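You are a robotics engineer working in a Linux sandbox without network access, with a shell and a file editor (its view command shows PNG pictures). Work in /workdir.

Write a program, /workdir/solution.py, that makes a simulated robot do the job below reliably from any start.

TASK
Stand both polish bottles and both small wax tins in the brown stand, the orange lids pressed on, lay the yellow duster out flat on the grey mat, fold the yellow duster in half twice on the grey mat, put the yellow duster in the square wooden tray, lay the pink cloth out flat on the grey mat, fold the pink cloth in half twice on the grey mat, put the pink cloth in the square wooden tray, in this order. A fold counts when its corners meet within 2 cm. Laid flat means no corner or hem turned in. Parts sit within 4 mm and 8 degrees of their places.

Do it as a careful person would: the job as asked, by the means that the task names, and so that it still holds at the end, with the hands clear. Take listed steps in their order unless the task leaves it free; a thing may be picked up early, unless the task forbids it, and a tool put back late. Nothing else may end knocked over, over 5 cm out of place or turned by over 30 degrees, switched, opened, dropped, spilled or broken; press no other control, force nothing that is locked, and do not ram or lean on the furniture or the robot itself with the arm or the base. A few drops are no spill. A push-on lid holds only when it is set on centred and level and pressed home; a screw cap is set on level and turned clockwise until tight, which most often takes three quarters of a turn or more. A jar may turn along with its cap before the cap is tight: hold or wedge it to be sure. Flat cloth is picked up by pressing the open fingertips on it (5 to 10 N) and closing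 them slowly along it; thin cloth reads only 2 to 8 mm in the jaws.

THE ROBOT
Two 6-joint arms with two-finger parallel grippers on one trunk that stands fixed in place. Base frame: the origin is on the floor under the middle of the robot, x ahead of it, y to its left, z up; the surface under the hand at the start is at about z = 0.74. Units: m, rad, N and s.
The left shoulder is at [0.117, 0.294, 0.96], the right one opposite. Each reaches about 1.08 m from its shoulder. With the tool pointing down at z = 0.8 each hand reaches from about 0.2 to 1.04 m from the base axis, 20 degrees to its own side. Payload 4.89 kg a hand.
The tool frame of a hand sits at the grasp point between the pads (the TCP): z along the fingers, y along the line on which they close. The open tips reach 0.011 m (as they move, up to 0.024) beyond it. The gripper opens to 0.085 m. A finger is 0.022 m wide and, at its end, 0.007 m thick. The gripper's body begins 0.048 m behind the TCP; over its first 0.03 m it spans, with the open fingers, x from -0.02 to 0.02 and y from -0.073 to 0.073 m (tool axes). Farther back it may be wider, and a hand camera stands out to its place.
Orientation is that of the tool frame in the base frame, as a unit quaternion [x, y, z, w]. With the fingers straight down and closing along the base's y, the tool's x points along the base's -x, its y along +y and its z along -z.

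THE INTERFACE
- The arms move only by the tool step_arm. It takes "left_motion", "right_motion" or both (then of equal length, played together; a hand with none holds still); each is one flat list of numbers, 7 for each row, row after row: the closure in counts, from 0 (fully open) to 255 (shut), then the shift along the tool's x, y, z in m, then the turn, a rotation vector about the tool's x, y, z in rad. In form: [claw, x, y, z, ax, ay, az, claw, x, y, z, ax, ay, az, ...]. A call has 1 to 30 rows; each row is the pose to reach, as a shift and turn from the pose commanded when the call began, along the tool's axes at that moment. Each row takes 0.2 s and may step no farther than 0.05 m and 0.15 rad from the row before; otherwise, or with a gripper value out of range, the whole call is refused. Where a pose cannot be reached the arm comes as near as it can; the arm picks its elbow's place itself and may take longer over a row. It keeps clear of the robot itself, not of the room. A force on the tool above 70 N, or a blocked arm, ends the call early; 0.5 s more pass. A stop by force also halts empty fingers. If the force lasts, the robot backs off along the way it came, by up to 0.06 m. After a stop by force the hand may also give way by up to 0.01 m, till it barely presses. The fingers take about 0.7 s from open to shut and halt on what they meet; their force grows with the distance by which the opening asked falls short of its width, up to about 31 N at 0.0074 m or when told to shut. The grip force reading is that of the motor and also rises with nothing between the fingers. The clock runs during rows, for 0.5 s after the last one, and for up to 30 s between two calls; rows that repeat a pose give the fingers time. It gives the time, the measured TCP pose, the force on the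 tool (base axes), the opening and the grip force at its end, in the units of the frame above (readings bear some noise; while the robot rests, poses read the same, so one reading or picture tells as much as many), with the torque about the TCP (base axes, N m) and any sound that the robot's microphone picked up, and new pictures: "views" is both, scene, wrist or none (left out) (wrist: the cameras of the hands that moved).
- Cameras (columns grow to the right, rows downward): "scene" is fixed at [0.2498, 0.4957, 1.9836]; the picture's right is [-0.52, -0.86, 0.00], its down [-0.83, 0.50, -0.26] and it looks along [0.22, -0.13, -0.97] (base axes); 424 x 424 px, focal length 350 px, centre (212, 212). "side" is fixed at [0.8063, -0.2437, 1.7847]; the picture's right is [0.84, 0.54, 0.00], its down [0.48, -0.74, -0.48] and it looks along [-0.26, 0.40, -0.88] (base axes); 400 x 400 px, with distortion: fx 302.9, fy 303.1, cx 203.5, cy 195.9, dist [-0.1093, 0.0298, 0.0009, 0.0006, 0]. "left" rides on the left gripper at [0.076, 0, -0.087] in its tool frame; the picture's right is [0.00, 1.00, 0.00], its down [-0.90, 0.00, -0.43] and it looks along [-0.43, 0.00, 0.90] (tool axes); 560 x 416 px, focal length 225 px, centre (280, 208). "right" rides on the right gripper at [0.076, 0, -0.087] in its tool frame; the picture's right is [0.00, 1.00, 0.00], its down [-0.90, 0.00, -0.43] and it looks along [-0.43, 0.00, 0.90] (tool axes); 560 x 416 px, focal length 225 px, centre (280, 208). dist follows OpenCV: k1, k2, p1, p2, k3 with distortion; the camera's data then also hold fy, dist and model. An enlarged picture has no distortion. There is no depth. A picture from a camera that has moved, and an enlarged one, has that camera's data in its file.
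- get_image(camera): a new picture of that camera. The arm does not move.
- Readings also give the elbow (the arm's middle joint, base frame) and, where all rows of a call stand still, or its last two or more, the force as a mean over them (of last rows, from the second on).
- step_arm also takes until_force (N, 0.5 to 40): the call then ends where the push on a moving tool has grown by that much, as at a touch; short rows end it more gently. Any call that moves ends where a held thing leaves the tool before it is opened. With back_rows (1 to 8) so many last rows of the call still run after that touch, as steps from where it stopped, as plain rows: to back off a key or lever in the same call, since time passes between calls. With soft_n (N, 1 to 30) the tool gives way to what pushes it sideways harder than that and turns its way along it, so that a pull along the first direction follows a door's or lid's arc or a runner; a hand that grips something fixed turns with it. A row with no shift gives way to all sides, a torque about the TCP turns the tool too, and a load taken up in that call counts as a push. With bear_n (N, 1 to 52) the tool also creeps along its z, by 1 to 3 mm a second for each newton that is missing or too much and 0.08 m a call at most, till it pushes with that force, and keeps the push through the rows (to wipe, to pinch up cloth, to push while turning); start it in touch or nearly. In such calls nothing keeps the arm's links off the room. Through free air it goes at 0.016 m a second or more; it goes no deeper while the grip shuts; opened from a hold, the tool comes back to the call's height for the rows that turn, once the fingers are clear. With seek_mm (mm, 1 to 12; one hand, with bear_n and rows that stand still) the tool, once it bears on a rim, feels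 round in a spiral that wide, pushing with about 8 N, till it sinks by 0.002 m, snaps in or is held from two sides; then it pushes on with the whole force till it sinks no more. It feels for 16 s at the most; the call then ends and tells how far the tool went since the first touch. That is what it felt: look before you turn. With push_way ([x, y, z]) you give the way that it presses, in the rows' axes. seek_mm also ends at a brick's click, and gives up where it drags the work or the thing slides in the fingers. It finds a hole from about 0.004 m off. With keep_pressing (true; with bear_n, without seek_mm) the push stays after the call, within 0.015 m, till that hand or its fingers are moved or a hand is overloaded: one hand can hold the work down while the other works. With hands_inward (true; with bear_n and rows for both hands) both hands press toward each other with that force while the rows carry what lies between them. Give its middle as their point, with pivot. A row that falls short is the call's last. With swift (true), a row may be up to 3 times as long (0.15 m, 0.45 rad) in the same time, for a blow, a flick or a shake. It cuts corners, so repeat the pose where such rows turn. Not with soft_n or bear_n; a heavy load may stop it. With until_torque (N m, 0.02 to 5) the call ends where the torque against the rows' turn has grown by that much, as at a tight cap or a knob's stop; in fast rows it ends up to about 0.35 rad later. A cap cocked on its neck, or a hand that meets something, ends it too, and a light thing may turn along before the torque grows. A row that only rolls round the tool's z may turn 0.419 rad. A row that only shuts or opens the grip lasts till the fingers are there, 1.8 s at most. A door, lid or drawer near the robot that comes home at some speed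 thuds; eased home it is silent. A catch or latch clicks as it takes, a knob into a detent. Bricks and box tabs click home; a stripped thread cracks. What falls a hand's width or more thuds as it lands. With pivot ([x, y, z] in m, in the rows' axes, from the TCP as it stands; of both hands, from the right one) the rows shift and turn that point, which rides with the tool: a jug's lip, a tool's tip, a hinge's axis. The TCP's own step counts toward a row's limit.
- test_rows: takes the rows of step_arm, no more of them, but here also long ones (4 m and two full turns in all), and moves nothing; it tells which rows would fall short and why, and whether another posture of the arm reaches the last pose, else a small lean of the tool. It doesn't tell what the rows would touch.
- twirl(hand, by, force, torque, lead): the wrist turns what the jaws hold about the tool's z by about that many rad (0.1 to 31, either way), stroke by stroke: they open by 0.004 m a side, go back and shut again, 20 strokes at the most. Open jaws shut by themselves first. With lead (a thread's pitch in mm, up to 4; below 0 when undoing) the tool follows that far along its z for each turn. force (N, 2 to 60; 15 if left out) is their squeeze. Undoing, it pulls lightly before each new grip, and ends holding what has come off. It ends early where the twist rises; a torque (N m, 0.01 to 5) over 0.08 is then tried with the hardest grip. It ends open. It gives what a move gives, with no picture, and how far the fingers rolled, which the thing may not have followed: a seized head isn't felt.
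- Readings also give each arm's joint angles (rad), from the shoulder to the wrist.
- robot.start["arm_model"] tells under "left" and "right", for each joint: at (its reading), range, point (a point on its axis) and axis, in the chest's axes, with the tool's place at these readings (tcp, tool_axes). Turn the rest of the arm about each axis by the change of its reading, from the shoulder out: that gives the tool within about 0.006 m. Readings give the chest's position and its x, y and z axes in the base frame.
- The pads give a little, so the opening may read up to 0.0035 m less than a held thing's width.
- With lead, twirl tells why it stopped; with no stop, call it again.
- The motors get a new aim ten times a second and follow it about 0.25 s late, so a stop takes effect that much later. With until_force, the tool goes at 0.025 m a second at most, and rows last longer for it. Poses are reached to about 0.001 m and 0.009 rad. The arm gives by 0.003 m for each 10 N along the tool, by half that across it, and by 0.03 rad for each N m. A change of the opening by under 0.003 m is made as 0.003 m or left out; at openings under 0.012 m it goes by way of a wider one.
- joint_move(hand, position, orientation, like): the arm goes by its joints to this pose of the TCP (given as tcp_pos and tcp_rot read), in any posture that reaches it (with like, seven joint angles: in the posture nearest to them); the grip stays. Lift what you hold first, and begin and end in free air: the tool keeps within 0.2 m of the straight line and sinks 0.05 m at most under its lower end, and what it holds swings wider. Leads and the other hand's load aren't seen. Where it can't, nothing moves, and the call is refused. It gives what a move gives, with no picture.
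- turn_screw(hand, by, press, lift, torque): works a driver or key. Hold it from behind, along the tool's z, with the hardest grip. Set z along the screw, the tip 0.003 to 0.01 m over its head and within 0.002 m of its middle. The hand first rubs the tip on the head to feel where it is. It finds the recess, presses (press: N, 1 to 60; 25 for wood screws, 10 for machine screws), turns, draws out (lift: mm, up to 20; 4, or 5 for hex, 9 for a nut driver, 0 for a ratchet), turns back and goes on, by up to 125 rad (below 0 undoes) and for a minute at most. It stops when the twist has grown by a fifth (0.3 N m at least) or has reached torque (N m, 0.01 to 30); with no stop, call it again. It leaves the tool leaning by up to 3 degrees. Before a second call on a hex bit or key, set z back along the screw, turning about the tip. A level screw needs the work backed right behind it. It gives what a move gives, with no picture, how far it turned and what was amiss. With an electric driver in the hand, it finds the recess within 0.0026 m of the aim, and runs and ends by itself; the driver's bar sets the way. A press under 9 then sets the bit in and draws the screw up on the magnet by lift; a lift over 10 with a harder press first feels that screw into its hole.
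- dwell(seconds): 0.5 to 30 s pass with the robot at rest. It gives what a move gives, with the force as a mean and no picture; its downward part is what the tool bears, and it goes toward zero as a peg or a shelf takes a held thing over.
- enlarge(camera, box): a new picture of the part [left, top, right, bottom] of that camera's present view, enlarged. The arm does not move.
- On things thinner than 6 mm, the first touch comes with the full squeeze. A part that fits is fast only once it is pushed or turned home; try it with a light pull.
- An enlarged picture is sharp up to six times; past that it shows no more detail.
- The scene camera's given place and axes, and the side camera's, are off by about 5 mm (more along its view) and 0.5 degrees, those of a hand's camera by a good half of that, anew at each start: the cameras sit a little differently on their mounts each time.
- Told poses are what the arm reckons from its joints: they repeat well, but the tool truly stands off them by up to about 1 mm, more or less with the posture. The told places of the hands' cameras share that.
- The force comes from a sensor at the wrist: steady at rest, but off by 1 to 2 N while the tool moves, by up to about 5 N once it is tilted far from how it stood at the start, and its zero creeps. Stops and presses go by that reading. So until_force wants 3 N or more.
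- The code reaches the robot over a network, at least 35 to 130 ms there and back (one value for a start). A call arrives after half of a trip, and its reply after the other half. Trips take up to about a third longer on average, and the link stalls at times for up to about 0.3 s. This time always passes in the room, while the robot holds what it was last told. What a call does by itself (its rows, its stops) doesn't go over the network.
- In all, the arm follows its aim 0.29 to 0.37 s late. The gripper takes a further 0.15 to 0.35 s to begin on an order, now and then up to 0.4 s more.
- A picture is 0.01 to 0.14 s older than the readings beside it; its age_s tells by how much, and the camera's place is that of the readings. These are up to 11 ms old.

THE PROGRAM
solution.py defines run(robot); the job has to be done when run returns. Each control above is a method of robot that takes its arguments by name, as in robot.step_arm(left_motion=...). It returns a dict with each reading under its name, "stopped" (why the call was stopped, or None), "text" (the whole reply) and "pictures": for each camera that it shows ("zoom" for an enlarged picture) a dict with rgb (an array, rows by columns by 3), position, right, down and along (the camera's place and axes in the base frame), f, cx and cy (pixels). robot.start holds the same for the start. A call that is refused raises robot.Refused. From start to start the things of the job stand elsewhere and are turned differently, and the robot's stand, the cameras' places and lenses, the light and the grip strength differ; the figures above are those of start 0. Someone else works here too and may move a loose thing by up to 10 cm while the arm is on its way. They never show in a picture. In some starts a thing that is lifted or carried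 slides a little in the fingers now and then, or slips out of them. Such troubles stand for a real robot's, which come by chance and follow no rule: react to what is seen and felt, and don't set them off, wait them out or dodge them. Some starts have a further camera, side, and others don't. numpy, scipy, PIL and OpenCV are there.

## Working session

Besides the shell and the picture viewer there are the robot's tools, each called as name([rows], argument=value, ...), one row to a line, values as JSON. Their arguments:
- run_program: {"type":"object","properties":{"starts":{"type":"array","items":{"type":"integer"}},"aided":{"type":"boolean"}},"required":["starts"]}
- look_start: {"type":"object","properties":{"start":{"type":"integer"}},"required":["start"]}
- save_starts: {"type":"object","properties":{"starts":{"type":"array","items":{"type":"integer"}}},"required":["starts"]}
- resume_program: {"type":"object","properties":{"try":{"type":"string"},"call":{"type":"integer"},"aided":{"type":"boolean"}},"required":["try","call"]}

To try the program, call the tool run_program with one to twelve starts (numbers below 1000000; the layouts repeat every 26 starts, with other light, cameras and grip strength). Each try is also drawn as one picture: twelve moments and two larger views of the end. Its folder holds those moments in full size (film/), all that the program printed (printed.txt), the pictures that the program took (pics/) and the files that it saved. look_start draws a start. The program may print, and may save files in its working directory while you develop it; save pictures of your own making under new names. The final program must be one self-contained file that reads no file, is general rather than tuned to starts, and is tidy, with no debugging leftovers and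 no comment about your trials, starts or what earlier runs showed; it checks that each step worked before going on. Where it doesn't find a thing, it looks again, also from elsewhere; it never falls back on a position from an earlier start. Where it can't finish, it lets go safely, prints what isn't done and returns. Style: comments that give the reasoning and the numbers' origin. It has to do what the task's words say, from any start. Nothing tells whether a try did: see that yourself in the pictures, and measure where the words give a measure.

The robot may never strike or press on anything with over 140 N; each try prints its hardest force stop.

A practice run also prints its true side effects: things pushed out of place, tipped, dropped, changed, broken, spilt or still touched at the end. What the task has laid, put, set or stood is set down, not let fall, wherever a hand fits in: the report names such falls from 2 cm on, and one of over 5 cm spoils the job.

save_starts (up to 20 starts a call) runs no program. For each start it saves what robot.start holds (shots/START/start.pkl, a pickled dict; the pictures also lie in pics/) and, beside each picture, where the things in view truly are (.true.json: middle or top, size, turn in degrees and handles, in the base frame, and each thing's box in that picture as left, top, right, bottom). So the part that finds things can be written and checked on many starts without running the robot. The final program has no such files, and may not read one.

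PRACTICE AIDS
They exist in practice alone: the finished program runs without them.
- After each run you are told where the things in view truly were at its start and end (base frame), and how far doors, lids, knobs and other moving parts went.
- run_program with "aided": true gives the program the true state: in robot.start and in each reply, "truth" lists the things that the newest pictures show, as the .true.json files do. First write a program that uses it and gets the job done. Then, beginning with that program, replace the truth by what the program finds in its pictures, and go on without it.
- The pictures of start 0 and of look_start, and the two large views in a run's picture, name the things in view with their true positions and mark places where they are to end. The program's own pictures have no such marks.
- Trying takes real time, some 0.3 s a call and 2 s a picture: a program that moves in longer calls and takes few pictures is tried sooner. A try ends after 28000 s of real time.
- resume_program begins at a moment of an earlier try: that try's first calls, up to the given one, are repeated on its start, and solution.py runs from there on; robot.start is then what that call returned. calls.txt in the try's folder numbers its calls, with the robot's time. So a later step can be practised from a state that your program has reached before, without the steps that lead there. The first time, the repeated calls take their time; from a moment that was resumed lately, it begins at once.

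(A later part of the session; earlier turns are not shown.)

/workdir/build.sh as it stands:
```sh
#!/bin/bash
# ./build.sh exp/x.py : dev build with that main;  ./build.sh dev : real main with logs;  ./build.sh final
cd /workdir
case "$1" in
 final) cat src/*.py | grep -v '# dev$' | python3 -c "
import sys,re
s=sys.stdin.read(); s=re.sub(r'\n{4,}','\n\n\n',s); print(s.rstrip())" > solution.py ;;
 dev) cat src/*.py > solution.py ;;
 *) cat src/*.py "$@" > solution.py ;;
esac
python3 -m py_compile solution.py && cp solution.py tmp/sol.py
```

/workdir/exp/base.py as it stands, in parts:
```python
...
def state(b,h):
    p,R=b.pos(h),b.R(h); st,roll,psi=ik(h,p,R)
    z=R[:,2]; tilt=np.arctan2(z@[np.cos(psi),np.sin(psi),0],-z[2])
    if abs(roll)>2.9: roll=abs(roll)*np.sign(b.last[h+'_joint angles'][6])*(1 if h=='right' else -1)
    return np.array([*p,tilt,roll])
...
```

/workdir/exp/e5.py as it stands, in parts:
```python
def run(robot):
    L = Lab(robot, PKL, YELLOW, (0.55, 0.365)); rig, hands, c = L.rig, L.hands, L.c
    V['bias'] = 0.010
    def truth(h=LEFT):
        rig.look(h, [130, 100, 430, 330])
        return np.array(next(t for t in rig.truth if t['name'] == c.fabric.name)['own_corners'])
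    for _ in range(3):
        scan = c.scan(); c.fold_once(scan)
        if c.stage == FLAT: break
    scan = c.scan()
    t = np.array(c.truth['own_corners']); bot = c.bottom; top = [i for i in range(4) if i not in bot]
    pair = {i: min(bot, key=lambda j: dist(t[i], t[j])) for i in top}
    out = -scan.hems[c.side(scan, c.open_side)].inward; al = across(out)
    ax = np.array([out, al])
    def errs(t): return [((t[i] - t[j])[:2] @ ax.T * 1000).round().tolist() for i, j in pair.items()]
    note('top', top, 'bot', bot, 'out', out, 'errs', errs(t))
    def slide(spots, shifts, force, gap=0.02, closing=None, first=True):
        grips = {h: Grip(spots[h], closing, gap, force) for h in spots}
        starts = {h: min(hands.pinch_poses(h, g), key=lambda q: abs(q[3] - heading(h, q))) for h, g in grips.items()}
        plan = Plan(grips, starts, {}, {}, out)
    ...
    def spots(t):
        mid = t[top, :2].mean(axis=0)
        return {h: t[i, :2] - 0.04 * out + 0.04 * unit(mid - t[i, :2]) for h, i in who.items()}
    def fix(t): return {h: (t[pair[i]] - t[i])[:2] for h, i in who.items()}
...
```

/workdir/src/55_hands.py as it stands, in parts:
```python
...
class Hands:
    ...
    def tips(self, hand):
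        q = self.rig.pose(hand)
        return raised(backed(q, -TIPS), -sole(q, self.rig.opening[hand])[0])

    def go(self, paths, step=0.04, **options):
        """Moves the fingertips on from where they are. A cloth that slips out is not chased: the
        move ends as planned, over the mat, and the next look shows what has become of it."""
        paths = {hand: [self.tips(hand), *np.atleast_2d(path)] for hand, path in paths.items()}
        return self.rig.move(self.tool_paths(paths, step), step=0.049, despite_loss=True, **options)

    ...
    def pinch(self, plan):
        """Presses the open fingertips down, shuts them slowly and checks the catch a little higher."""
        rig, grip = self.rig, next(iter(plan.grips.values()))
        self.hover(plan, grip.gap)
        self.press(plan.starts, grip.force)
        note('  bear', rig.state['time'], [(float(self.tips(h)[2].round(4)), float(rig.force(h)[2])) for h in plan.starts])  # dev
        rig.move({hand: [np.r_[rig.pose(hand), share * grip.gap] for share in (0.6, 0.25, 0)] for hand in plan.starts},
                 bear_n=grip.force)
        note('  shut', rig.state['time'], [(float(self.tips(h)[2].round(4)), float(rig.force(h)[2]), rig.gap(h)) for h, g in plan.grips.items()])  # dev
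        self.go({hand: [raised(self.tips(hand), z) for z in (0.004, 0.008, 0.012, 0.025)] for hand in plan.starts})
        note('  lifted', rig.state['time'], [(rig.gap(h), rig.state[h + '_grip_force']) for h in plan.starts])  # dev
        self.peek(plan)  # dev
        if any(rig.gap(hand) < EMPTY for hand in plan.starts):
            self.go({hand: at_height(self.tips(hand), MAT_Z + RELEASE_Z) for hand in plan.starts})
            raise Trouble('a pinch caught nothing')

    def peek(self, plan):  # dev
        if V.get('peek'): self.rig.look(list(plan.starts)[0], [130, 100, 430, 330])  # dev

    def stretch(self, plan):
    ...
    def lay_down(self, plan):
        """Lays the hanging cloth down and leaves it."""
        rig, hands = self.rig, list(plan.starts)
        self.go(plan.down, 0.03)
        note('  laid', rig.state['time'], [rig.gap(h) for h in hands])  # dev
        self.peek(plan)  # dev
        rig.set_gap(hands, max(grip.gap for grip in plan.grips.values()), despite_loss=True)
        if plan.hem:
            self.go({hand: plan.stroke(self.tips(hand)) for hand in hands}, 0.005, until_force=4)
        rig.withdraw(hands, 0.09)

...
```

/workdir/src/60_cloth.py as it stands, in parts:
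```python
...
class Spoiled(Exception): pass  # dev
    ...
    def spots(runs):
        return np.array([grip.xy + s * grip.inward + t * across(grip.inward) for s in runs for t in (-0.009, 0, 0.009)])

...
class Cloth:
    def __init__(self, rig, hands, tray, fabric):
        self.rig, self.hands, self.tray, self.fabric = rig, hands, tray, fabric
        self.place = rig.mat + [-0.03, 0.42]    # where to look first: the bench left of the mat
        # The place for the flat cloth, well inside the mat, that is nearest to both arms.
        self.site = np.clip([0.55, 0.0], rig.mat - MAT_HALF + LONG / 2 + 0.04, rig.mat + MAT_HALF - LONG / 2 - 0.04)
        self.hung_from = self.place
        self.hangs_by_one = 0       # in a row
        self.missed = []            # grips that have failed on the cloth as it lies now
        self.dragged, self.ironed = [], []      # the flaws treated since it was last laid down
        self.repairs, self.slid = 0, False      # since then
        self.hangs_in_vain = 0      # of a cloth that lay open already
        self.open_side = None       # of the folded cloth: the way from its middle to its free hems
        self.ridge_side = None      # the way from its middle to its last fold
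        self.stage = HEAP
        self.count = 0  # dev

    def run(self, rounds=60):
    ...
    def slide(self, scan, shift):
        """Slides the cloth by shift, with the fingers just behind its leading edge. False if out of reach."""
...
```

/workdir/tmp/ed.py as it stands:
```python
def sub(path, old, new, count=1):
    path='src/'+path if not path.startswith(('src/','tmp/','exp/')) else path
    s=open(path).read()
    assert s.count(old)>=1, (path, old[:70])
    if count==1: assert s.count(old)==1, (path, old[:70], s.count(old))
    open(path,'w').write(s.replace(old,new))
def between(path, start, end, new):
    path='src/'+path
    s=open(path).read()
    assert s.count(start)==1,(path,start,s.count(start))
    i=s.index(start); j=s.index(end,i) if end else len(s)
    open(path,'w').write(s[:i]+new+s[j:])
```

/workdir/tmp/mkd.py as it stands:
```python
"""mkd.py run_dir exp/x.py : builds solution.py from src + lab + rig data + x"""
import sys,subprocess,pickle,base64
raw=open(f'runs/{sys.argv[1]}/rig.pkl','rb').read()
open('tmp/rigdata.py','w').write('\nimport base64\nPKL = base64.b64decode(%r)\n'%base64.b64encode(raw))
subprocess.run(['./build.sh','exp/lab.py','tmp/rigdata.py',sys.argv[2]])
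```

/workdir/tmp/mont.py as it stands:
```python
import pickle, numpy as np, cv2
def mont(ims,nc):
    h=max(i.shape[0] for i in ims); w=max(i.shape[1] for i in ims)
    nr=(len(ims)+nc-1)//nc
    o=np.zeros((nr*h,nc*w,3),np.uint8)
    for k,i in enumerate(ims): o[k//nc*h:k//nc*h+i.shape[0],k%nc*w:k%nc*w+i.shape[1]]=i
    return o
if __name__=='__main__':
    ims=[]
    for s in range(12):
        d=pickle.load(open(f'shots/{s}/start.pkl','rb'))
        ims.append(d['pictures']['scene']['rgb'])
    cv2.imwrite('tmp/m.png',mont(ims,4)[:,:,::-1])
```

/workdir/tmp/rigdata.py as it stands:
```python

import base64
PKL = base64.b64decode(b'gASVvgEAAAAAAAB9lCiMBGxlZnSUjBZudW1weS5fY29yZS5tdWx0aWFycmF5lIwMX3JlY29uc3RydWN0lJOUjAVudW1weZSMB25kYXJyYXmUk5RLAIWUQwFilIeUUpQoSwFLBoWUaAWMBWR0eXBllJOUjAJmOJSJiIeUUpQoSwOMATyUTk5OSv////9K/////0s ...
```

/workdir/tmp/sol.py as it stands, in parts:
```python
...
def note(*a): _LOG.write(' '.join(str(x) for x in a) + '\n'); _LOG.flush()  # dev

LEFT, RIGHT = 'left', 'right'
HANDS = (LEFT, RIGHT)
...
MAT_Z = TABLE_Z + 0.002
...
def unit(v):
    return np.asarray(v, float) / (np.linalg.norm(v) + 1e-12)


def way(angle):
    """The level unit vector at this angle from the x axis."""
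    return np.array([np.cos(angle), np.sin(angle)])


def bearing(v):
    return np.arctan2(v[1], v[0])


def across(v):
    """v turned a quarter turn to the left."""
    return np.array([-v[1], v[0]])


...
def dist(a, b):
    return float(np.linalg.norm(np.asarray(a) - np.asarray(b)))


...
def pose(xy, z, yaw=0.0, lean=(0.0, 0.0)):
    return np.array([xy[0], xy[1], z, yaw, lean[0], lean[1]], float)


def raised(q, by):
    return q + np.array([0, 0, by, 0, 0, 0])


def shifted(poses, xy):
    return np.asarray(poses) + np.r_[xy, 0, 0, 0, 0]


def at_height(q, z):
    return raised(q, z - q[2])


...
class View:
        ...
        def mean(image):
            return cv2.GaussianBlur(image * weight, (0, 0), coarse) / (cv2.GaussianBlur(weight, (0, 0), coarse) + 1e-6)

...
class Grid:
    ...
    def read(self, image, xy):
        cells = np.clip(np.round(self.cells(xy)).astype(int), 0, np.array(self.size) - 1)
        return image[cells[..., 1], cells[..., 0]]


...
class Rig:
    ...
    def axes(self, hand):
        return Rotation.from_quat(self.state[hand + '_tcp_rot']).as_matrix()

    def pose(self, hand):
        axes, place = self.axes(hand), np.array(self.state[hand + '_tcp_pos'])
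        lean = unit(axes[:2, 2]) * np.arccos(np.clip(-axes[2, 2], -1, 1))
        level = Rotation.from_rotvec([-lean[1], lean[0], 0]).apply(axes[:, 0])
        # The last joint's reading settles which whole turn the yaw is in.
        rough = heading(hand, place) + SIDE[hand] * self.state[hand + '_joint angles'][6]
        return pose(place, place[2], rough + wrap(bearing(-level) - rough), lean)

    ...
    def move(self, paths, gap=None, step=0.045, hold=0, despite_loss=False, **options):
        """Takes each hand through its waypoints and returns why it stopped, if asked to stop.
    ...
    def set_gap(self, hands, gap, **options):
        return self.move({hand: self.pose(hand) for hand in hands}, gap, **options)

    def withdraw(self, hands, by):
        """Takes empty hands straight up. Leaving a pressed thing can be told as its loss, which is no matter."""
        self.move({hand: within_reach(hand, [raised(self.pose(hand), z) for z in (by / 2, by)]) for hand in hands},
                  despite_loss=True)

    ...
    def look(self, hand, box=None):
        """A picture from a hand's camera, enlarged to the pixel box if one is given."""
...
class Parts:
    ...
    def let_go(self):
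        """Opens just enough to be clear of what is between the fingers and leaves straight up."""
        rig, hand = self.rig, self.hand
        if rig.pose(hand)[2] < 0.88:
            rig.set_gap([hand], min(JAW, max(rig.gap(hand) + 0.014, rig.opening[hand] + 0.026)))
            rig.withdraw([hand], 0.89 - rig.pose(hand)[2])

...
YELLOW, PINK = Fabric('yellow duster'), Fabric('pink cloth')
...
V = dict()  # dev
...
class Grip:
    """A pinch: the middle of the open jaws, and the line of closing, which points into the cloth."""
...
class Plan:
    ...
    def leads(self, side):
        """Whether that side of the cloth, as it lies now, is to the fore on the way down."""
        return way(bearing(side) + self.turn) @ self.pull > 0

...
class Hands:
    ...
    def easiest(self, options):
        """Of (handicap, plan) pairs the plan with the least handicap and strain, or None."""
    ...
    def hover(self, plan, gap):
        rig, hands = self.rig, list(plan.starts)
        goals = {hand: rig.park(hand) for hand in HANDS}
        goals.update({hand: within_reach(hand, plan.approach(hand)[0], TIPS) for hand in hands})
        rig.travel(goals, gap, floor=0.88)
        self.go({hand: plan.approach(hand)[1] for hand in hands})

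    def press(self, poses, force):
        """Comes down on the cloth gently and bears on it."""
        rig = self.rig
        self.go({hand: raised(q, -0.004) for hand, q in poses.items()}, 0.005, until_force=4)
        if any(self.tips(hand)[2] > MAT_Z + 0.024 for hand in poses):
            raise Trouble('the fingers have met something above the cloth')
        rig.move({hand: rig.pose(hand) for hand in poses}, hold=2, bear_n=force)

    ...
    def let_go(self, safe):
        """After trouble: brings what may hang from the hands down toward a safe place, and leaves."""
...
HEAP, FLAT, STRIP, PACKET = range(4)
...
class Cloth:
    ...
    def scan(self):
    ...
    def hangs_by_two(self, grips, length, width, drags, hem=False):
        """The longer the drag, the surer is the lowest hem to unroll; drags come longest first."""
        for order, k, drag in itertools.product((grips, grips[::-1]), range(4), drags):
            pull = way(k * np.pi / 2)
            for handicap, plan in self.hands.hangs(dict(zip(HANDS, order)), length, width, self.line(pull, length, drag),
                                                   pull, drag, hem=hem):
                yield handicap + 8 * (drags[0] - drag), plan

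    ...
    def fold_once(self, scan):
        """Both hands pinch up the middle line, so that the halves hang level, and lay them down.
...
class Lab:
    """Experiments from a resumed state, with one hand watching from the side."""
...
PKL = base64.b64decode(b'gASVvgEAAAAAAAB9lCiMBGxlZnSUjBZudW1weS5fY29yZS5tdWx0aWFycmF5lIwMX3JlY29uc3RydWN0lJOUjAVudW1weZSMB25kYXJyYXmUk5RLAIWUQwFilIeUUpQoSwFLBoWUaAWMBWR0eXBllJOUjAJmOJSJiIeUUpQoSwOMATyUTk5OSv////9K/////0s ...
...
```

View /workdir/runs/031_start29/scan_y01.png

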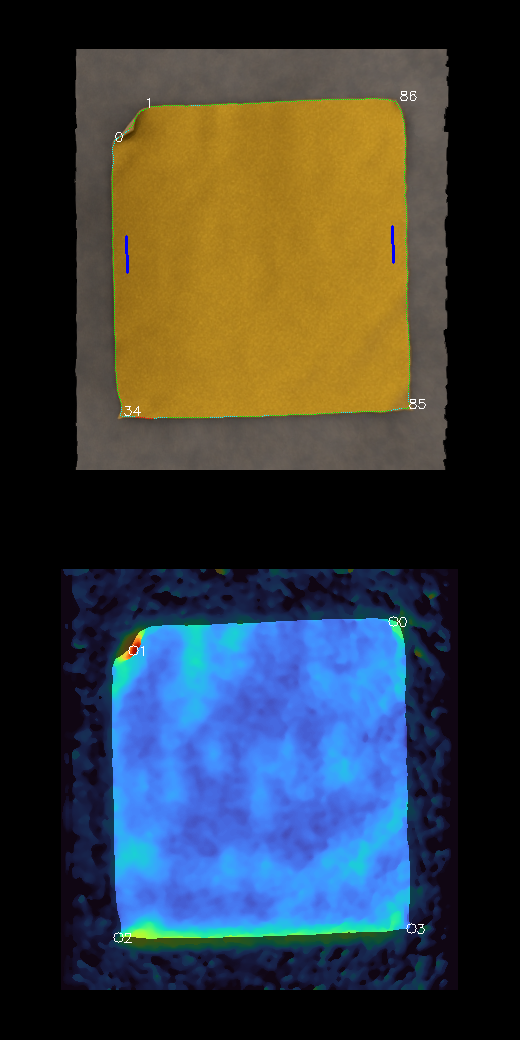

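```bash
cd /workdir && python3 - <<'E'
p='exp/e5.py'; s=open(p).read()
s=s.replace("V['bias'] = 0.010","V['bias'] = 0.003; V['peek'] = True")
s=s.replace("""        scan = c.scan(); c.fold_once(scan)
        if c.stage == FLAT: break
""","""        scan = c.scan()
        try: c.fold_once(scan)
        except Trouble as e: note(e); hands.let_go(c.site); continue
        if c.stage == FLAT: break
""")
open(p,'w').write(s)
E
python3 tmp/mkd.py 024_start29 exp/e5.py
```

```text
(no output)
```

resume_program(try="024_start29", call=313, aided=true)

```text
start 29: the program crashed; ended at 634 s after 36 calls; force stops 0; side effects: none; picture: runs/032_start29/film.png
truly, at the start (base frame, m): small wax tin middle [0.399, -0.076, 0.758], turned 14.0 degrees; polish bottle middle [0.44, -0.148, 0.783], turned -51.0 degrees; small wax tin middle [0.496, -0.044, 0.758], turned -74.0 degrees; polish bottle middle [0.378, 0.015, 0.783], turned -159.0 degrees; orange tin lid middle [0.344, -0.177, 0.747], turned -64.0 degrees; orange tin lid middle [0.494, 0.054, 0.747], turned -16.0 degrees; yellow duster middle [0.465, 0.808, 0.759], its own corners [[0.449, 0.692, 0.742], [0.496, 0.772, 0.741], [0.451, 0.917, 0.759], [0.423, 0.727, 0.76]], 19% lying open; grey mat top [0.605, 0.355, 0.742], turned -90.0 degrees; cloth tray top [0.776, -0.075, 0.747], turned -86.0 degrees; pink cloth middle [0.734, 0.73, 0.763], its own corners [[0.707, 0.823, 0.741], [0.712, 0.777, 0.741], [0.723, 0.674, 0.783], [0.68, 0.757, 0.741]], 24% lying open; brown polish stand middle [0.59, -0.056, 0.755], turned -90.0 degrees
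truly, at the end (base frame, m): small wax tin middle [0.592, 0.035, 0.772], turned 11.0 degrees; polish bottle middle [0.59, -0.156, 0.797], turned -49.0 degrees; small wax tin middle [0.592, -0.034, 0.772], turned -29.0 degrees; polish bottle middle [0.591, -0.097, 0.797], turned -160.0 degrees; orange tin lid middle [0.592, 0.035, 0.786], turned -62.0 degrees; orange tin lid middle [0.592, -0.034, 0.786], turned -24.0 degrees; yellow duster middle [0.549, 0.342, 0.746], its own corners [[0.695, 0.272, 0.755], [0.419, 0.277, 0.772], [0.406, 0.299, 0.743], [0.694, 0.303, 0.743]], 49% lying open; grey mat top [0.605, 0.355, 0.742], turned -90.0 degrees; cloth tray top [0.776, -0.075, 0.747], turned -86.0 degrees; pink cloth middle [0.734, 0.73, 0.763], its own corners [[0.707, 0.823, 0.741], [0.712, 0.777, 0.741], [0.723, 0.674, 0.783], [0.68, 0.757, 0.741]], 24% lying open; brown polish stand middle [0.591, -0.056, 0.755], turned -90.0 degrees; square wooden tray middle [0.776, -0.075, 0.757], turned -86.0 degrees
Traceback (most recent call last):
  File "solution.py", line 2337, in run
    note('A pull'); t = slide(spots(t), {h: 0.016 * out for h in HANDS}, 3, closing=out)
                        ~~~~~^^^^^^^^^^^^^^^^^^^^^^^^^^^^^^^^^^^^^^^^^^^^^^^^^^^^^^^^^^^
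  File "solution.py", line 2321, in slide
    hands.press(starts, force)
    ~~~~~~~~~~~^^^^^^^^^^^^^^^
  File "solution.py", line 1488, in press
    self.go({hand: raised(q, -0.004) for hand, q in poses.items()}, 0.005, until_force=4)
    ~~~~~~~^^^^^^^^^^^^^^^^^^^^^^^^^^^^^^^^^^^^^^^^^^^^^^^^^^^^^^^^^^^^^^^^^^^^^^^^^^^^^^
  File "solution.py", line 1476, in go
    return self.rig.move(self.tool_paths(paths, step), step=0.049, despite_loss=True, **options)
           ~~~~~~~~~~~~~^^^^^^^^^^^^^^^^^^^^^^^^^^^^^^^^^^^^^^^^^^^^^^^^^^^^^^^^^^^^^^^^^^^^^^^^
  File "solution.py", line 508, in move
    raise Trouble('a hand fell short of its pose')
<run_path>.Trouble: a hand fell short of its pose
```

```bash
cd /workdir; d=$(ls -d runs/* | tail -1); echo $d; cut -c1-330 $d/log.txt
```

```text
runs/032_start29
scan y 1 586.6 13 area 0.0911 open 0.98 e1 293 e2 419 [0.82, 0.93, 0.32, 0.0, 0.02] [[0.682, 0.202, 0.756], [0.422, 0.231, 0.768], [0.407, 0.518, 0.752], [0.7, 0.509, 0.743]]
  plans 180 0.93
FOLD1 0.003 0.254 span 0.265 [0. 1.] 0.04 [array([ 0., -0.]), array([0., 0.])]
  bear 597.4 [(0.7423, 4.64), (0.7428, 5.02)]
  shut 601.4 [(0.7438, 6.49, 0.002), (0.744, 6.36, 0.0024)]
  lifted 603.0 [(0.002, 37.8), (0.0024, 37.3)]
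  laid 611.0 [0.002, 0.0024]
scan y 2 627.3 103 area 0.0453 open 0.49 e1 39 e2 291 [0.68, 0.02, 0.24] [[0.695, 0.272, 0.755], [0.419, 0.277, 0.772], [0.406, 0.299, 0.743], [0.694, 0.303, 0.743]]
top [0, 1] bot [np.int64(2), np.int64(3)] out [ 0.0248 -0.9997] errs [[31.0, 0.0], [22.0, 12.0]]
A pull
  !! 632.3 ['left hand out of reach, approached as far as the arm can: row 2 (row 2: the arm would meet the other arm; short by 0.007 m and 0.0 rad)']
  !! 633.6 ['left hand out of reach, approached as far as the arm can: row 2 (row 2: the arm would meet the other arm; short by 0.007 m and 0.0 rad)']
```

```bash
cd /workdir && ls runs/032_start29/pics | grep png | tr '\n' ' '; cat tmp/mv.py; d=runs/032_start29; python3 tmp/mv.py 3 1 $d/scan_y02.png $(ls $d/pics/*zoom.png | sed -n '5,6p')
```

```text
363_left.png 364_left.png 365_zoom.png 367_zoom.png 369_zoom.png 371_zoom.png 378_zoom.png 382_zoom.png 387_left.png 388_zoom.png 390_zoom.png 392_zoom.png 394_zoom.png 397_zoom.png #!/usr/bin/env python3
"""montage: mv.py ncols scale files..."""
import sys, cv2, numpy as np, os
sys.path.insert(0,os.path.dirname(__file__))
from mont import mont
nc=int(sys.argv[1]); sc=float(sys.argv[2]); ims=[]
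for f in sys.argv[3:]:
    im=cv2.imread(f)
    im=cv2.resize(im,None,fx=sc,fy=sc,interpolation=cv2.INTER_AREA if sc<1 else cv2.INTER_CUBIC)
    cv2.putText(im,os.path.basename(f)[:-4],(3,12),0,0.42,(255,255,255),1)
    ims.append(im)
cv2.imwrite('/workdir/tmp/m.png',mont(ims,nc))
```

View /workdir/tmp/m.png

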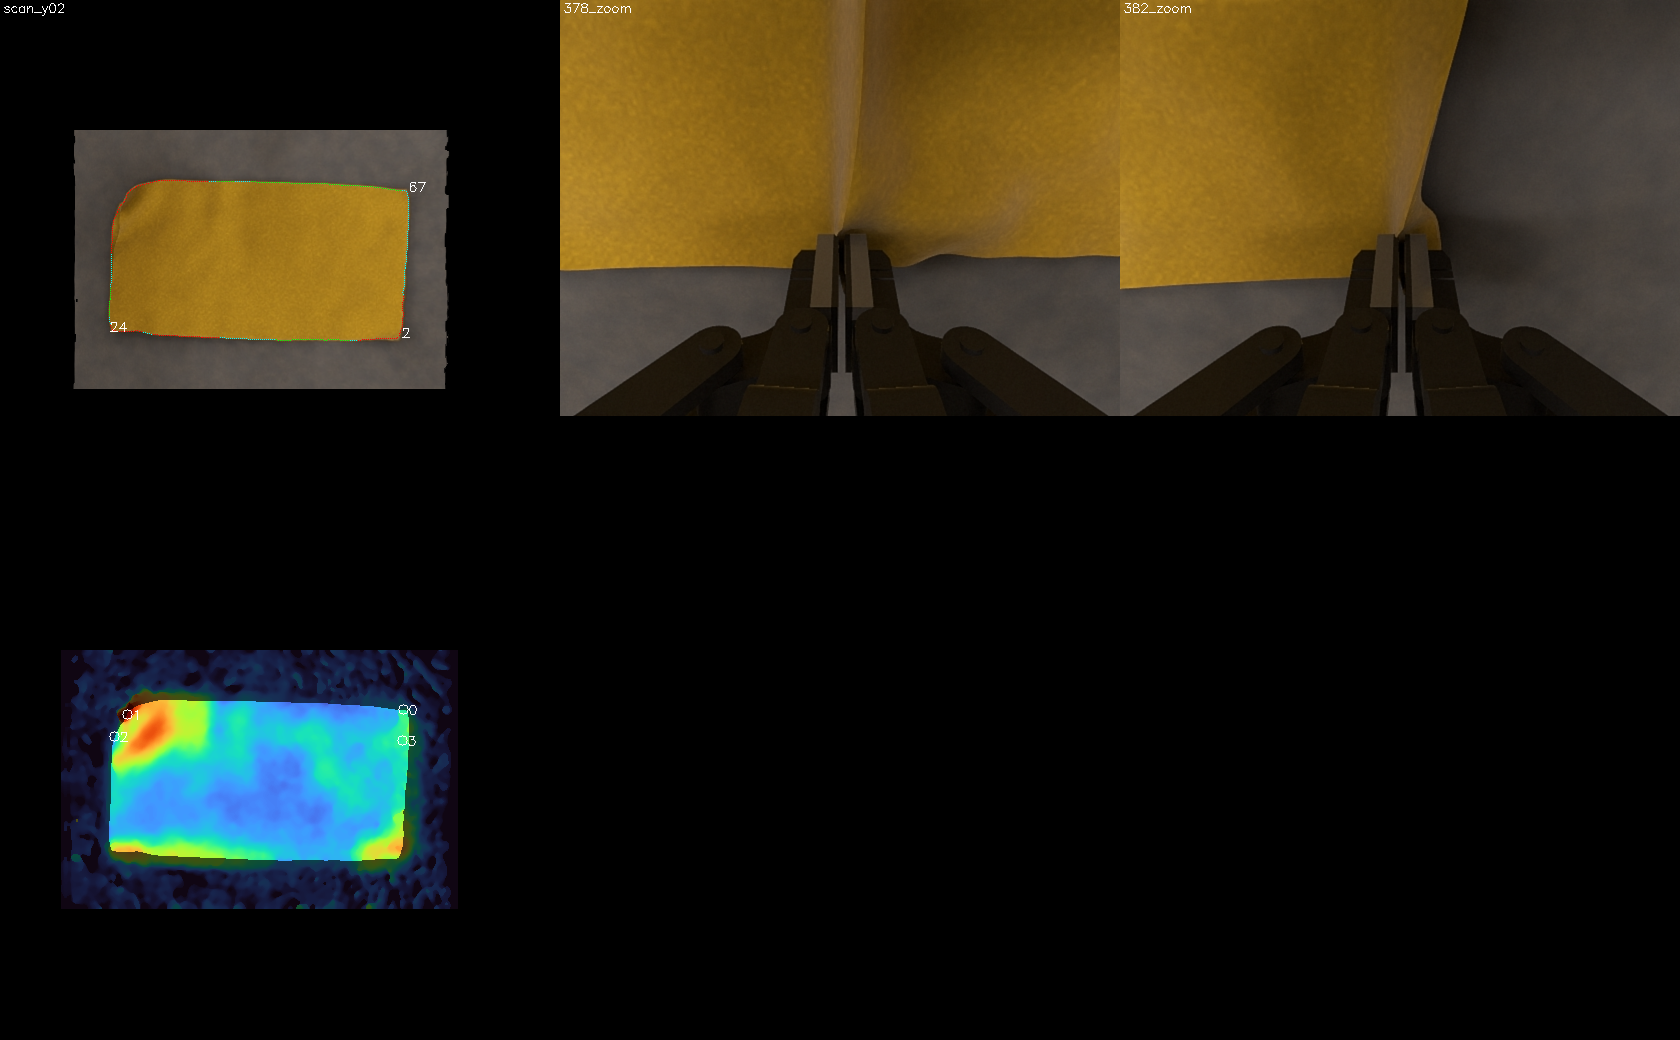

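```bash
cd /workdir && export PYTHONPATH=$PYTHONPATH:tmp && python3 - <<'E'
from ed import *
sub('55_hands.py',"""    def peek(self, plan):  # dev
        if V.get('peek'): self.rig.look(list(plan.starts)[0], [130, 100, 430, 330])  # dev
""","""    def peek(self, plan, tag=''):  # dev
        if not V.get('peek'): return  # dev
        hand = list(plan.starts)[0]; self.rig.look(hand, [130, 100, 430, 330])  # dev
        t = next((t for t in self.rig.truth or [] if t['name'] == V.get('name')), None)  # dev
        mid = np.mean([self.tips(h)[:3] for h in plan.starts], axis=0); ax = self.rig.axes(hand)[:2, 1]; ax = unit(ax) * np.sign(unit(ax) @ (plan.pull if tag in ('up', 'laid', 'opened', 'gone') else way(bearing(plan.pull) - plan.turn)))  # dev
        if t: note('    @', tag, ((np.array(t['own_corners']) - mid) @ np.array([[*ax, 0], [*across(ax), 0], [0, 0, 1]]).T * 1000).round().astype(int).tolist())  # dev
""")
sub('55_hands.py',"""        note('  bear',""","""        self.peek(plan, 'pressed')  # dev
        note('  bear',""")
sub('55_hands.py',"""        note('  shut',""","""        self.peek(plan, 'shut')  # dev
        note('  shut',""")
sub('55_hands.py',"""plan.starts])  # dev
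        self.peek(plan)  # dev""","""plan.starts])  # dev
        self.peek(plan, 'lifted')  # dev""")
sub('55_hands.py',"""        self.go(plan.down, 0.03)
""","""        self.peek(plan, 'up')  # dev
        self.go(plan.down, 0.03)
""")
sub('55_hands.py',"""        self.peek(plan)  # dev
        rig.set_gap(hands, max(grip.gap for grip in plan.grips.values()), despite_loss=True)
""","""        self.peek(plan, 'laid')  # dev
        rig.set_gap(hands, max(grip.gap for grip in plan.grips.values()), despite_loss=True)
        self.peek(plan, 'opened')  # dev
""")
sub('60_cloth.py',"        self.count = 0  # dev\n","        self.count = 0; V['name'] = fabric.name  # dev\n")
sub('exp/e5.py',"0.04 * unit(mid - t[i, :2])","0.02 * unit(mid - t[i, :2])")
sub('exp/e5.py',"t[i, :2] - 0.04 * out","t[i, :2] - 0.06 * out")
sub('exp/e5.py',"""    note('A pull'); t = slide(spots(t), {h: 0.016 * out for h in HANDS}, 3, closing=out)
    note('B push'); t = slide(spots(t), {h: -0.012 * out for h in HANDS}, 3, closing=out, first=False)
""","""    note('B push'); t = slide(spots(t), {h: -0.03 * out for h in HANDS}, 3, closing=out)
    note('A pull'); t = slide(spots(t), {h: 0.016 * out for h in HANDS}, 3, closing=out, first=False)
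""")
E
python3 tmp/mkd.py 024_start29 exp/e5.py
```

```text
(no output)
```

resume_program(try="024_start29", call=313, aided=true)

```text
start 29: the program ran to its end; ended at 808 s after 167 calls; force stops 0; side effects: none; picture: runs/033_start29/film.png
truly, at the start (base frame, m): small wax tin middle [0.399, -0.076, 0.758], turned 14.0 degrees; polish bottle middle [0.44, -0.148, 0.783], turned -51.0 degrees; small wax tin middle [0.496, -0.044, 0.758], turned -74.0 degrees; polish bottle middle [0.378, 0.015, 0.783], turned -159.0 degrees; orange tin lid middle [0.344, -0.177, 0.747], turned -64.0 degrees; orange tin lid middle [0.494, 0.054, 0.747], turned -16.0 degrees; yellow duster middle [0.465, 0.808, 0.759], its own corners [[0.449, 0.692, 0.742], [0.496, 0.772, 0.741], [0.451, 0.917, 0.759], [0.423, 0.727, 0.76]], 19% lying open; grey mat top [0.605, 0.355, 0.742], turned -90.0 degrees; cloth tray top [0.776, -0.075, 0.747], turned -86.0 degrees; pink cloth middle [0.734, 0.73, 0.763], its own corners [[0.707, 0.823, 0.741], [0.712, 0.777, 0.741], [0.723, 0.674, 0.783], [0.68, 0.757, 0.741]], 24% lying open; brown polish stand middle [0.59, -0.056, 0.755], turned -90.0 degrees
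truly, at the end (base frame, m): small wax tin middle [0.592, 0.035, 0.772], turned 11.0 degrees; polish bottle middle [0.59, -0.156, 0.797], turned -49.0 degrees; small wax tin middle [0.592, -0.034, 0.772], turned -29.0 degrees; polish bottle middle [0.591, -0.097, 0.797], turned -160.0 degrees; orange tin lid middle [0.592, 0.035, 0.786], turned -62.0 degrees; orange tin lid middle [0.592, -0.034, 0.786], turned -24.0 degrees; yellow duster middle [0.568, 0.243, 0.748], its own corners [[0.659, 0.212, 0.762], [0.592, 0.216, 0.743], [0.664, 0.207, 0.748], [0.669, 0.217, 0.751]], 26% lying open; grey mat top [0.605, 0.355, 0.742], turned -90.0 degrees; cloth tray top [0.776, -0.075, 0.747], turned -86.0 degrees; pink cloth middle [0.734, 0.73, 0.763], its own corners [[0.707, 0.823, 0.741], [0.712, 0.777, 0.741], [0.723, 0.674, 0.783], [0.68, 0.757, 0.741]], 24% lying open; brown polish stand middle [0.591, -0.056, 0.755], turned -90.0 degrees; square wooden tray middle [0.776, -0.075, 0.757], turned -86.0 degrees; orange t-shirt middle [0.555, -0.394, 0.752], its own corners (two of the hem, then the upper outer ends) [[0.361, -0.391, 0.745], [0.357, -0.404, 0.765], [0.509, -0.476, 0.759], [0.504, -0.314, 0.759]], the middle of its top edge [0.665, -0.408, 0.759], 37% lying open
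```

```bash
cd /workdir; d=$(ls -d runs/* | tail -1); echo $d; cut -c1-330 $d/log.txt
```

```text
runs/033_start29
scan y 1 586.6 14 area 0.0911 open 0.98 e1 293 e2 419 [0.9, 0.92, 0.4, 0.0, 0.02] [[0.682, 0.202, 0.756], [0.422, 0.231, 0.768], [0.407, 0.518, 0.752], [0.7, 0.509, 0.743]]
  plans 180 0.94
FOLD1 0.003 0.254 span 0.265 [0. 1.] 0.04 [array([ 0., -0.]), array([0., 0.])]
    @ pressed [[-152, -138, 13], [-129, 123, 25], [158, 145, 9], [156, -148, 0]]
  bear 597.7 [(0.7423, 5.33), (0.7429, 4.18)]
    @ shut [[-140, -138, 11], [-113, 125, 24], [143, 145, 7], [137, -151, -1]]
  shut 609.6 [(0.7436, 6.09, 0.0024), (0.7439, 6.09, 0.0)]
  lifted 611.2 [(0.0024, 14.7), (0.0, 5.1)]
    @ lifted [[-137, -141, -9], [-117, 120, 3], [148, 140, -17], [132, -155, -22]]
a pinch caught nothing
scan y 2 631.1 138 area 0.0824 open 0.89 e1 271 e2 401 [0.97, 0.93, 0.96, 0.0, 0.02] [[0.686, 0.216, 0.756], [0.425, 0.243, 0.768], [0.412, 0.508, 0.748], [0.706, 0.486, 0.743]]
  plans 192 0.39
FOLD1 0.003 0.24 span 0.252 [0. 1.] 0.06 [array([ 0., -0.]), array([0., 0.])]
    @ pressed [[-134, -141, 13], [-117, 120, 25], [148, 143, 5], [137, -151, 0]]
  bear 642.0 [(0.7423, 5.67), (0.7428, 4.38)]
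    @ shut [[-122, -144, 12], [-112, 118, 24], [140, 139, 6], [116, -156, -1]]
  shut 649.5 [(0.7437, 6.16, 0.0027), (0.7438, 5.91, 0.0024)]
  lifted 651.2 [(0.0027, 16.6), (0.0024, 16.6)]
    @ lifted [[-122, -143, -10], [-110, 118, 2], [137, 135, -15], [111, -157, -23]]
    @ up [[-18, -146, -124], [-26, 116, -123], [27, 139, -136], [7, -154, -123]]
  laid 658.7 [0.0027, 0.0024]
    @ laid [[-121, -149, -3], [-111, 113, 11], [-132, 142, -16], [-119, -154, -14]]
    @ opened [[-121, -149, -2], [-111, 113, 12], [-132, 142, -15], [-120, -154, -13]]
scan y 3 675.2 257 area 0.0465 open 0.51 e1 45 e2 296 [0.62, 0.98, 0.29, 0.08] [[0.698, 0.263, 0.756], [0.436, 0.274, 0.77], [0.407, 0.253, 0.743], [0.703, 0.264, 0.745]]
top [0, 1] bot [np.int64(3), np.int64(2)] out [ 0.0444 -0.999 ] errs [[1.0, -5.0], [-20.0, 30.0]]
B push
  moved [array([-29.2,   0.1]), array([-30.5,  -0.2])] [array([-0.4, -1. ,  2.9]), array([ 0.3, -1.5,  2.5])] [np.float64(0.7447), np.float64(0.7447)]
  pressed [[-30, -1], [-30, -1], [-30, 0], [-29, 0]] released [[-29, -1], [-30, -1], [-30, 0], [-29, -1]] z [14. 28.  1.  3.] errs [[1.0, -5.0], [-20.0, 29.0]] 688.6
A pull
  moved [array([15.8, -0.1]), array([15.8, -0.1])] [array([-0.3,  0.8,  2.3]), array([-0.9,  1.4,  4.3])] [np.float64(0.7445), np.float64(0.7447)]
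  pressed [[15, -1], [16, -1], [15, -1], [15, 0]] released [[15, 0], [15, 0], [15, -1], [15, 0]] z [14. 28.  1.  3.] errs [[1.0, -5.0], [-20.0, 30.0]] 696.5
C side
  moved [array([ 0. , 11.8]), array([ 0. , 11.9])] [array([-1.9, -0.5,  2.8]), array([-1.1, -0.9,  2.9])] [np.float64(0.7445), np.float64(0.7447)]
  pressed [[-1, 10], [0, 11], [0, 11], [1, 12]] released [[0, 11], [1, 11], [0, 11], [0, 11]] z [14. 28.  1.  3.] errs [[1.0, -5.0], [-19.0, 30.0]] 703.9
D fix
  moved [array([-0.7,  4.2]), array([ 18.3, -29.7])] [array([-1.3, -0.2,  1.3]), array([2.3, 0.8, 2.2])] [np.float64(0.7449), np.float64(0.7449)]
  pressed [[-2, -1], [10, -6], [11, -1], [-1, -2]] released [[-1, -3], [11, -6], [12, -3], [-1, -3]] z [13. 29.  1.  2.] errs [[1.0, -5.0], [-20.0, 26.0]] 712.4
scan y 4 726.8 408 area 0.0456 open 0.50 e1 43 e2 296 [0.62, 0.99, 0.4, 0.01] [[0.705, 0.278, 0.755], [0.44, 0.277, 0.771], [0.415, 0.256, 0.743], [0.71, 0.279, 0.744]]
  plans 16 0.11
FOLD2 0.013 0.036 0.11 [-1.  0.] -0.09 ['left'] [array([0., 0.])]
    @ pressed [[-147, 139, 12], [117, 117, 28], [144, 135, 0], [-152, 139, 1]]
  bear 736.5 [(0.7427, 4.33)]
    @ shut [[-142, 126, 12], [113, 107, 26], [144, 124, -1], [-148, 126, 1]]
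  shut 739.6 [(0.744, 6.03, 0.0037)]
  lifted 741.3 [(0.0037, 29.1)]
    @ lifted [[-141, 123, -11], [111, 104, 4], [142, 121, -24], [-146, 123, -22]]
    @ up [[10, 38, -158], [50, 65, -144], [32, 48, -177], [25, 35, -175]]
  laid 749.4 [0.0037]
    @ laid [[-163, 66, 3], [-96, 63, -16], [-169, 72, -13], [-173, 60, -8]]
    @ opened [[-164, 66, 3], [-97, 63, -16], [-170, 72, -13], [-174, 61, -8]]
scan y 5 764.2 541 area 0.0225 open 0.26 e1 70 e2 77 [0.0, 0.14, 0.0, 0.0] [[0.648, 0.209, 0.762], [0.581, 0.212, 0.743], [0.654, 0.203, 0.746], [0.658, 0.214, 0.751]]
packet [[6.0, 11.0], [-27.0, -47.0], [14.0, 14.0], [6.0, 22.0]] [20.  1.  4.  9.]
E pull
  moved [array([11.8, -0.5])] [array([-0.4,  1.3,  2.2])] [np.float64(0.7468)]
  pressed [[12, -1], [11, 0], [12, -1], [12, -1]] released [[12, -1], [11, 0], [12, -1], [12, -1]] z [20.  1.  4.  9.] errs [[-0.0, -11.0], [-42.0, -60.0]] 776.7
F side
  moved [array([ 0.2, 11.4])] [array([-1.7, -0.5,  4.2])] [np.float64(0.746)]
  pressed [[1, 13], [0, 11], [-2, 11], [0, 10]] released [[0, 11], [0, 11], [-1, 11], [1, 11]] z [20.  1.  5.  9.] errs [[-1.0, -11.0], [-41.0, -60.0]] 784.2
G push
  moved [array([-10.5,   1. ])] [array([ 1.5, -2.4,  8.8])] [np.float64(0.7454)]
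  pressed [[-9, 1], [-8, 1], [-10, 1], [-10, 1]] released [[-10, 1], [-10, 1], [-10, 1], [-11, 1]] z [20.  1.  6.  9.] errs [[-0.0, -11.0], [-41.0, -60.0]] 791.8
scan y 6 807.8 660 area 0.0229 open 0.26 e1 70 e2 77 [0.0, 0.1, 0.0, 0.01] [[0.659, 0.212, 0.762], [0.592, 0.216, 0.743], [0.664, 0.207, 0.748], [0.669, 0.217, 0.751]]
```

```bash
cd /workdir && export PYTHONPATH=$PYTHONPATH:tmp && cat > exp/e6.py <<'E'


def run(robot):
    L = Lab(robot, PKL, YELLOW, (0.55, 0.365)); rig, hands, c = L.rig, L.hands, L.c
    def truth(h=LEFT):
        im = rig.look(h, [130, 100, 430, 330]).rgb[:, :, ::-1]
        cv2.imwrite('snap_%02d.png' % L.n, im); L.n += 1
        return np.array(next(t for t in rig.truth if t['name'] == c.fabric.name)['own_corners'])
    # the flat rectangle, as scanned in this state
    cs = np.array([[0.692, 0.197], [0.401, 0.206], [0.406, 0.519], [0.700, 0.509]])
    if P['axis'] == 'long': mids = [(cs[1] + cs[2]) / 2, (cs[0] + cs[3]) / 2]; ax = unit(cs[2] + cs[3] - cs[0] - cs[1])
    else: mids = [(cs[2] + cs[3]) / 2, (cs[0] + cs[1]) / 2]; ax = unit(cs[0] + cs[3] - cs[1] - cs[2])
    gap, force = P['gap'], P.get('force', 6)
    grips = [Grip(m + P.get('inset', 0.014) * unit(o - m) + b * ax, ax, gap, force) for m, o, b in zip(mids, mids[::-1], P['bias'])]
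    plan = hands.easiest((hc, p) for hc, p in c.hangs_by_two(grips, 0.145, dist(grips[0].xy, grips[1].xy), (0.11,)) if p.leads(ax) and abs(p.turn) < 0.5)
    order = list(plan.starts)
    def tell(tag, both=False):
        t = truth()
        if both: truth(RIGHT)
        mid = np.mean([hands.tips(h)[:3] for h in HANDS], axis=0)
        note('@', tag, rig.state['time'], [rig.gap(h) for h in HANDS], [rig.state[h + '_grip_force'] for h in HANDS], [round(float(hands.tips(h)[2]), 4) for h in HANDS], ((t - mid) @ np.array([[*ax, 0], [*across(ax), 0], [0, 0, 1]]).T * 1000).round().astype(int).tolist())
    note(P)
    hands.hover(plan, gap); hands.press(plan.starts, force); tell('pressed')
    rig.move({h: [np.r_[rig.pose(h), g] for g in np.linspace(gap, P['stop'], 5)[1:]] for h in HANDS}, bear_n=force); tell('tent', True)
    rig.move({h: [np.r_[raised(rig.pose(h), P['ease']), g] for g in (P['stop'], P['stop'], 0, 0)] for h in HANDS}); tell('shut')
    hands.go({h: [raised(hands.tips(h), z) for z in (0.004, 0.008, 0.012, 0.025)] for h in HANDS}); tell('lifted', True)
    hands.go(plan.up, 0.035); tell('up')
    if P.get('lay'):
        hands.go(plan.down, 0.03); tell('laid')
        rig.set_gap(HANDS, 0.036, despite_loss=True); rig.withdraw(HANDS, 0.04); tell('gone')
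E
cat > tmp/go.sh <<'E'
#!/bin/bash
# go.sh exp/x.py "dict(...)"
cd /workdir; (cat $1; echo "P = $2") > tmp/x.py; python3 tmp/mkd.py ${3:-024_start29} tmp/x.py
E
chmod +x tmp/go.sh; tmp/go.sh exp/e6.py "dict(axis='long',gap=0.054,stop=0.018,ease=0.004,bias=(0.004,-0.004),lay=1)"
```

```text
(no output)
```

resume_program(try="024_start29", call=313, aided=true)

```text
start 29: the program ran to its end; ended at 610 s after 20 calls; force stops 0; side effects: none; picture: runs/034_start29/film.png
truly, at the start (base frame, m): small wax tin middle [0.399, -0.076, 0.758], turned 14.0 degrees; polish bottle middle [0.44, -0.148, 0.783], turned -51.0 degrees; small wax tin middle [0.496, -0.044, 0.758], turned -74.0 degrees; polish bottle middle [0.378, 0.015, 0.783], turned -159.0 degrees; orange tin lid middle [0.344, -0.177, 0.747], turned -64.0 degrees; orange tin lid middle [0.494, 0.054, 0.747], turned -16.0 degrees; yellow duster middle [0.465, 0.808, 0.759], its own corners [[0.449, 0.692, 0.742], [0.496, 0.772, 0.741], [0.451, 0.917, 0.759], [0.423, 0.727, 0.76]], 19% lying open; grey mat top [0.605, 0.355, 0.742], turned -90.0 degrees; cloth tray top [0.776, -0.075, 0.747], turned -86.0 degrees; pink cloth middle [0.734, 0.73, 0.763], its own corners [[0.707, 0.823, 0.741], [0.712, 0.777, 0.741], [0.723, 0.674, 0.783], [0.68, 0.757, 0.741]], 24% lying open; brown polish stand middle [0.59, -0.056, 0.755], turned -90.0 degrees
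truly, at the end (base frame, m): small wax tin middle [0.592, 0.035, 0.772], turned 11.0 degrees; polish bottle middle [0.59, -0.156, 0.797], turned -49.0 degrees; small wax tin middle [0.592, -0.034, 0.772], turned -29.0 degrees; polish bottle middle [0.591, -0.097, 0.797], turned -160.0 degrees; orange tin lid middle [0.592, 0.035, 0.786], turned -62.0 degrees; orange tin lid middle [0.592, -0.034, 0.786], turned -24.0 degrees; yellow duster middle [0.552, 0.339, 0.746], its own corners [[0.699, 0.273, 0.754], [0.432, 0.293, 0.778], [0.403, 0.266, 0.743], [0.696, 0.291, 0.743]], 49% lying open; grey mat top [0.605, 0.355, 0.742], turned -90.0 degrees; cloth tray top [0.776, -0.075, 0.747], turned -86.0 degrees; pink cloth middle [0.734, 0.73, 0.763], its own corners [[0.707, 0.823, 0.741], [0.712, 0.777, 0.741], [0.723, 0.674, 0.783], [0.68, 0.757, 0.741]], 24% lying open
```

```bash
cd /workdir; d=$(ls -d runs/* | tail -1); echo $d; cut -c1-330 $d/log.txt; python3 tmp/mv.py 4 0.7 $d/snap_0[1-7].png
```

```text
runs/034_start29
  plans 6 0.14
{'axis': 'long', 'gap': 0.054, 'stop': 0.018, 'ease': 0.004, 'bias': (0.004, -0.004), 'lay': 1}
@ pressed 587.6 [0.0544, 0.0544] [1.1, 1.0] [0.7394, 0.7402] [[-153, -135, 16], [-130, 125, 28], [157, 146, 12], [154, -147, 3]]
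@ tent 591.0 [0.0163, 0.0184] [1.1, 0.0] [0.7435, 0.744] [[-135, -135, 12], [-109, 126, 24], [139, 146, 8], [136, -148, -1]]
@ shut 597.6 [0.0105, 0.0024] [35.1, 17.4] [0.7444, 0.7446] [[-133, -138, 12], [-109, 126, 24], [139, 147, 7], [134, -148, -1]]
@ lifted 599.3 [0.0105, 0.0024] [34.9, 17.6] [0.7693, 0.7696] [[-128, -140, -13], [-107, 121, -1], [138, 144, -18], [128, -151, -26]]
@ up 603.5 [0.0105, 0.0024] [34.7, 17.2] [0.9471, 0.9466] [[-10, -146, -124], [-29, 114, -125], [25, 144, -136], [15, -148, -140]]
@ laid 607.2 [0.0105, 0.0024] [35.2, 16.8] [0.7585, 0.7577] [[-123, -151, -3], [-110, 116, 21], [-136, 145, -15], [-106, -149, -15]]
@ gone 610.0 [0.0364, 0.0364] [0.1, 0.0] [0.799, 0.7985] [[-124, -153, -45], [-110, 115, -21], [-137, 143, -56], [-106, -149, -56]]
```

View /workdir/tmp/m.png

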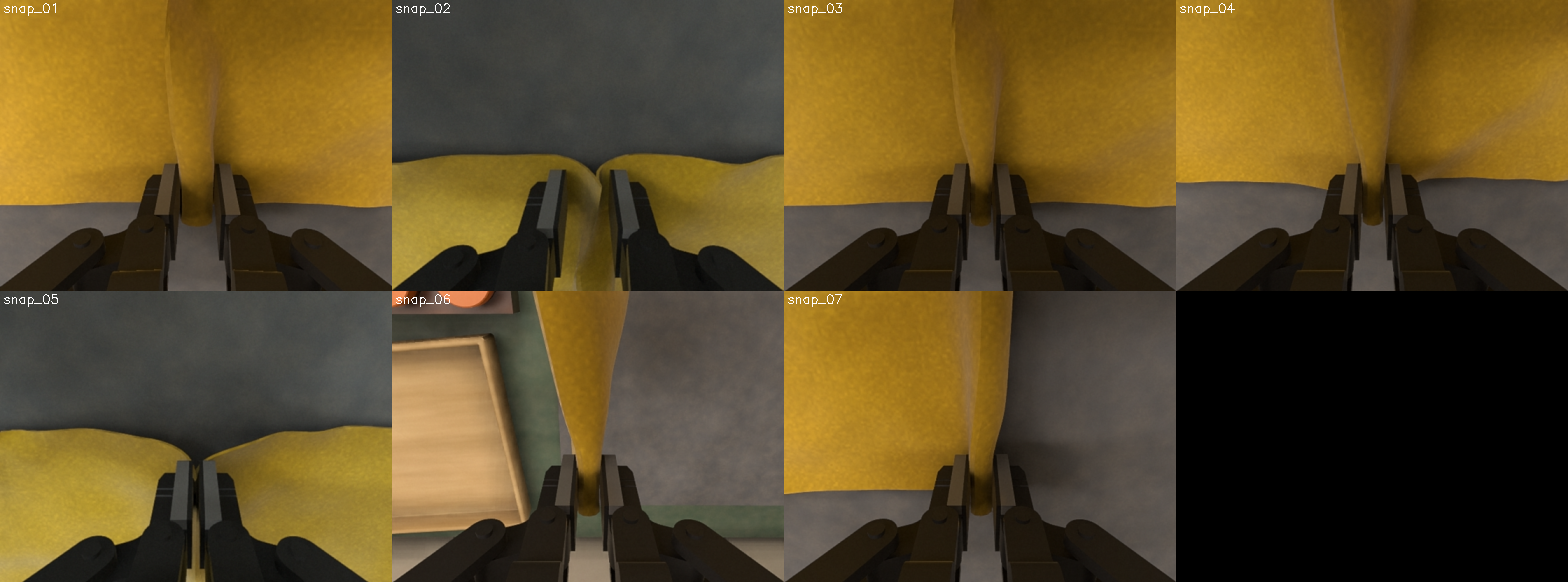

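```bash
cd /workdir && export PYTHONPATH=$PYTHONPATH:tmp && python3 - <<'E'
from ed import *
between('exp/e6.py',"    hands.hover(plan, gap)",None,"""    hands.hover(plan, gap); hands.press(plan.starts, force)
    rig.move({h: [np.r_[rig.pose(h), g] for g in np.linspace(gap, P['stop'], 5)[1:]] for h in HANDS}, bear_n=force)
    rig.move({h: [np.r_[raised(rig.pose(h), P['ease']), g] for g in (P['stop'], P['stop'], 0, 0)] for h in HANDS})
    hands.go({h: [raised(hands.tips(h), z) for z in (0.004, 0.008, 0.012, 0.025)] for h in HANDS})
    hands.go(plan.up, 0.035); tell('up')
    for run, z in P['curve']:
        hands.go({h: at_height(shifted(plan.down[h][0], run * plan.pull), MAT_Z + z) for h in HANDS}, 0.02); tell('%.3f %.3f' % (run, z))
    rig.set_gap(HANDS, 0.036, despite_loss=True); rig.withdraw(HANDS, 0.04); tell('gone')
""")
sub('exp/e6.py',"def truth(h=LEFT):\n        im = rig.look(h, [130, 100, 430, 330])","def truth(h=RIGHT):\n        im = rig.look(h, [110, 130, 450, 382])")
E
tmp/go.sh exp/e6.py "dict(axis='long',gap=0.046,stop=0.016,ease=0.004,bias=(0,0),curve=[(0.0,0.15),(0.03,0.135),(0.06,0.13),(0.11,0.125),(0.15,0.10),(0.19,0.06),(0.228,0.028),(0.255,0.016)])"
```

```text
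Traceback (most recent call last):
  File "<stdin>", line 2, in <module>
  File "/workdir/tmp/ed.py", line 9, in between
    s=open(path).read()
      ~~~~^^^^^^
FileNotFoundError: [Errno 2] No such file or directory: 'src/exp/e6.py'
```

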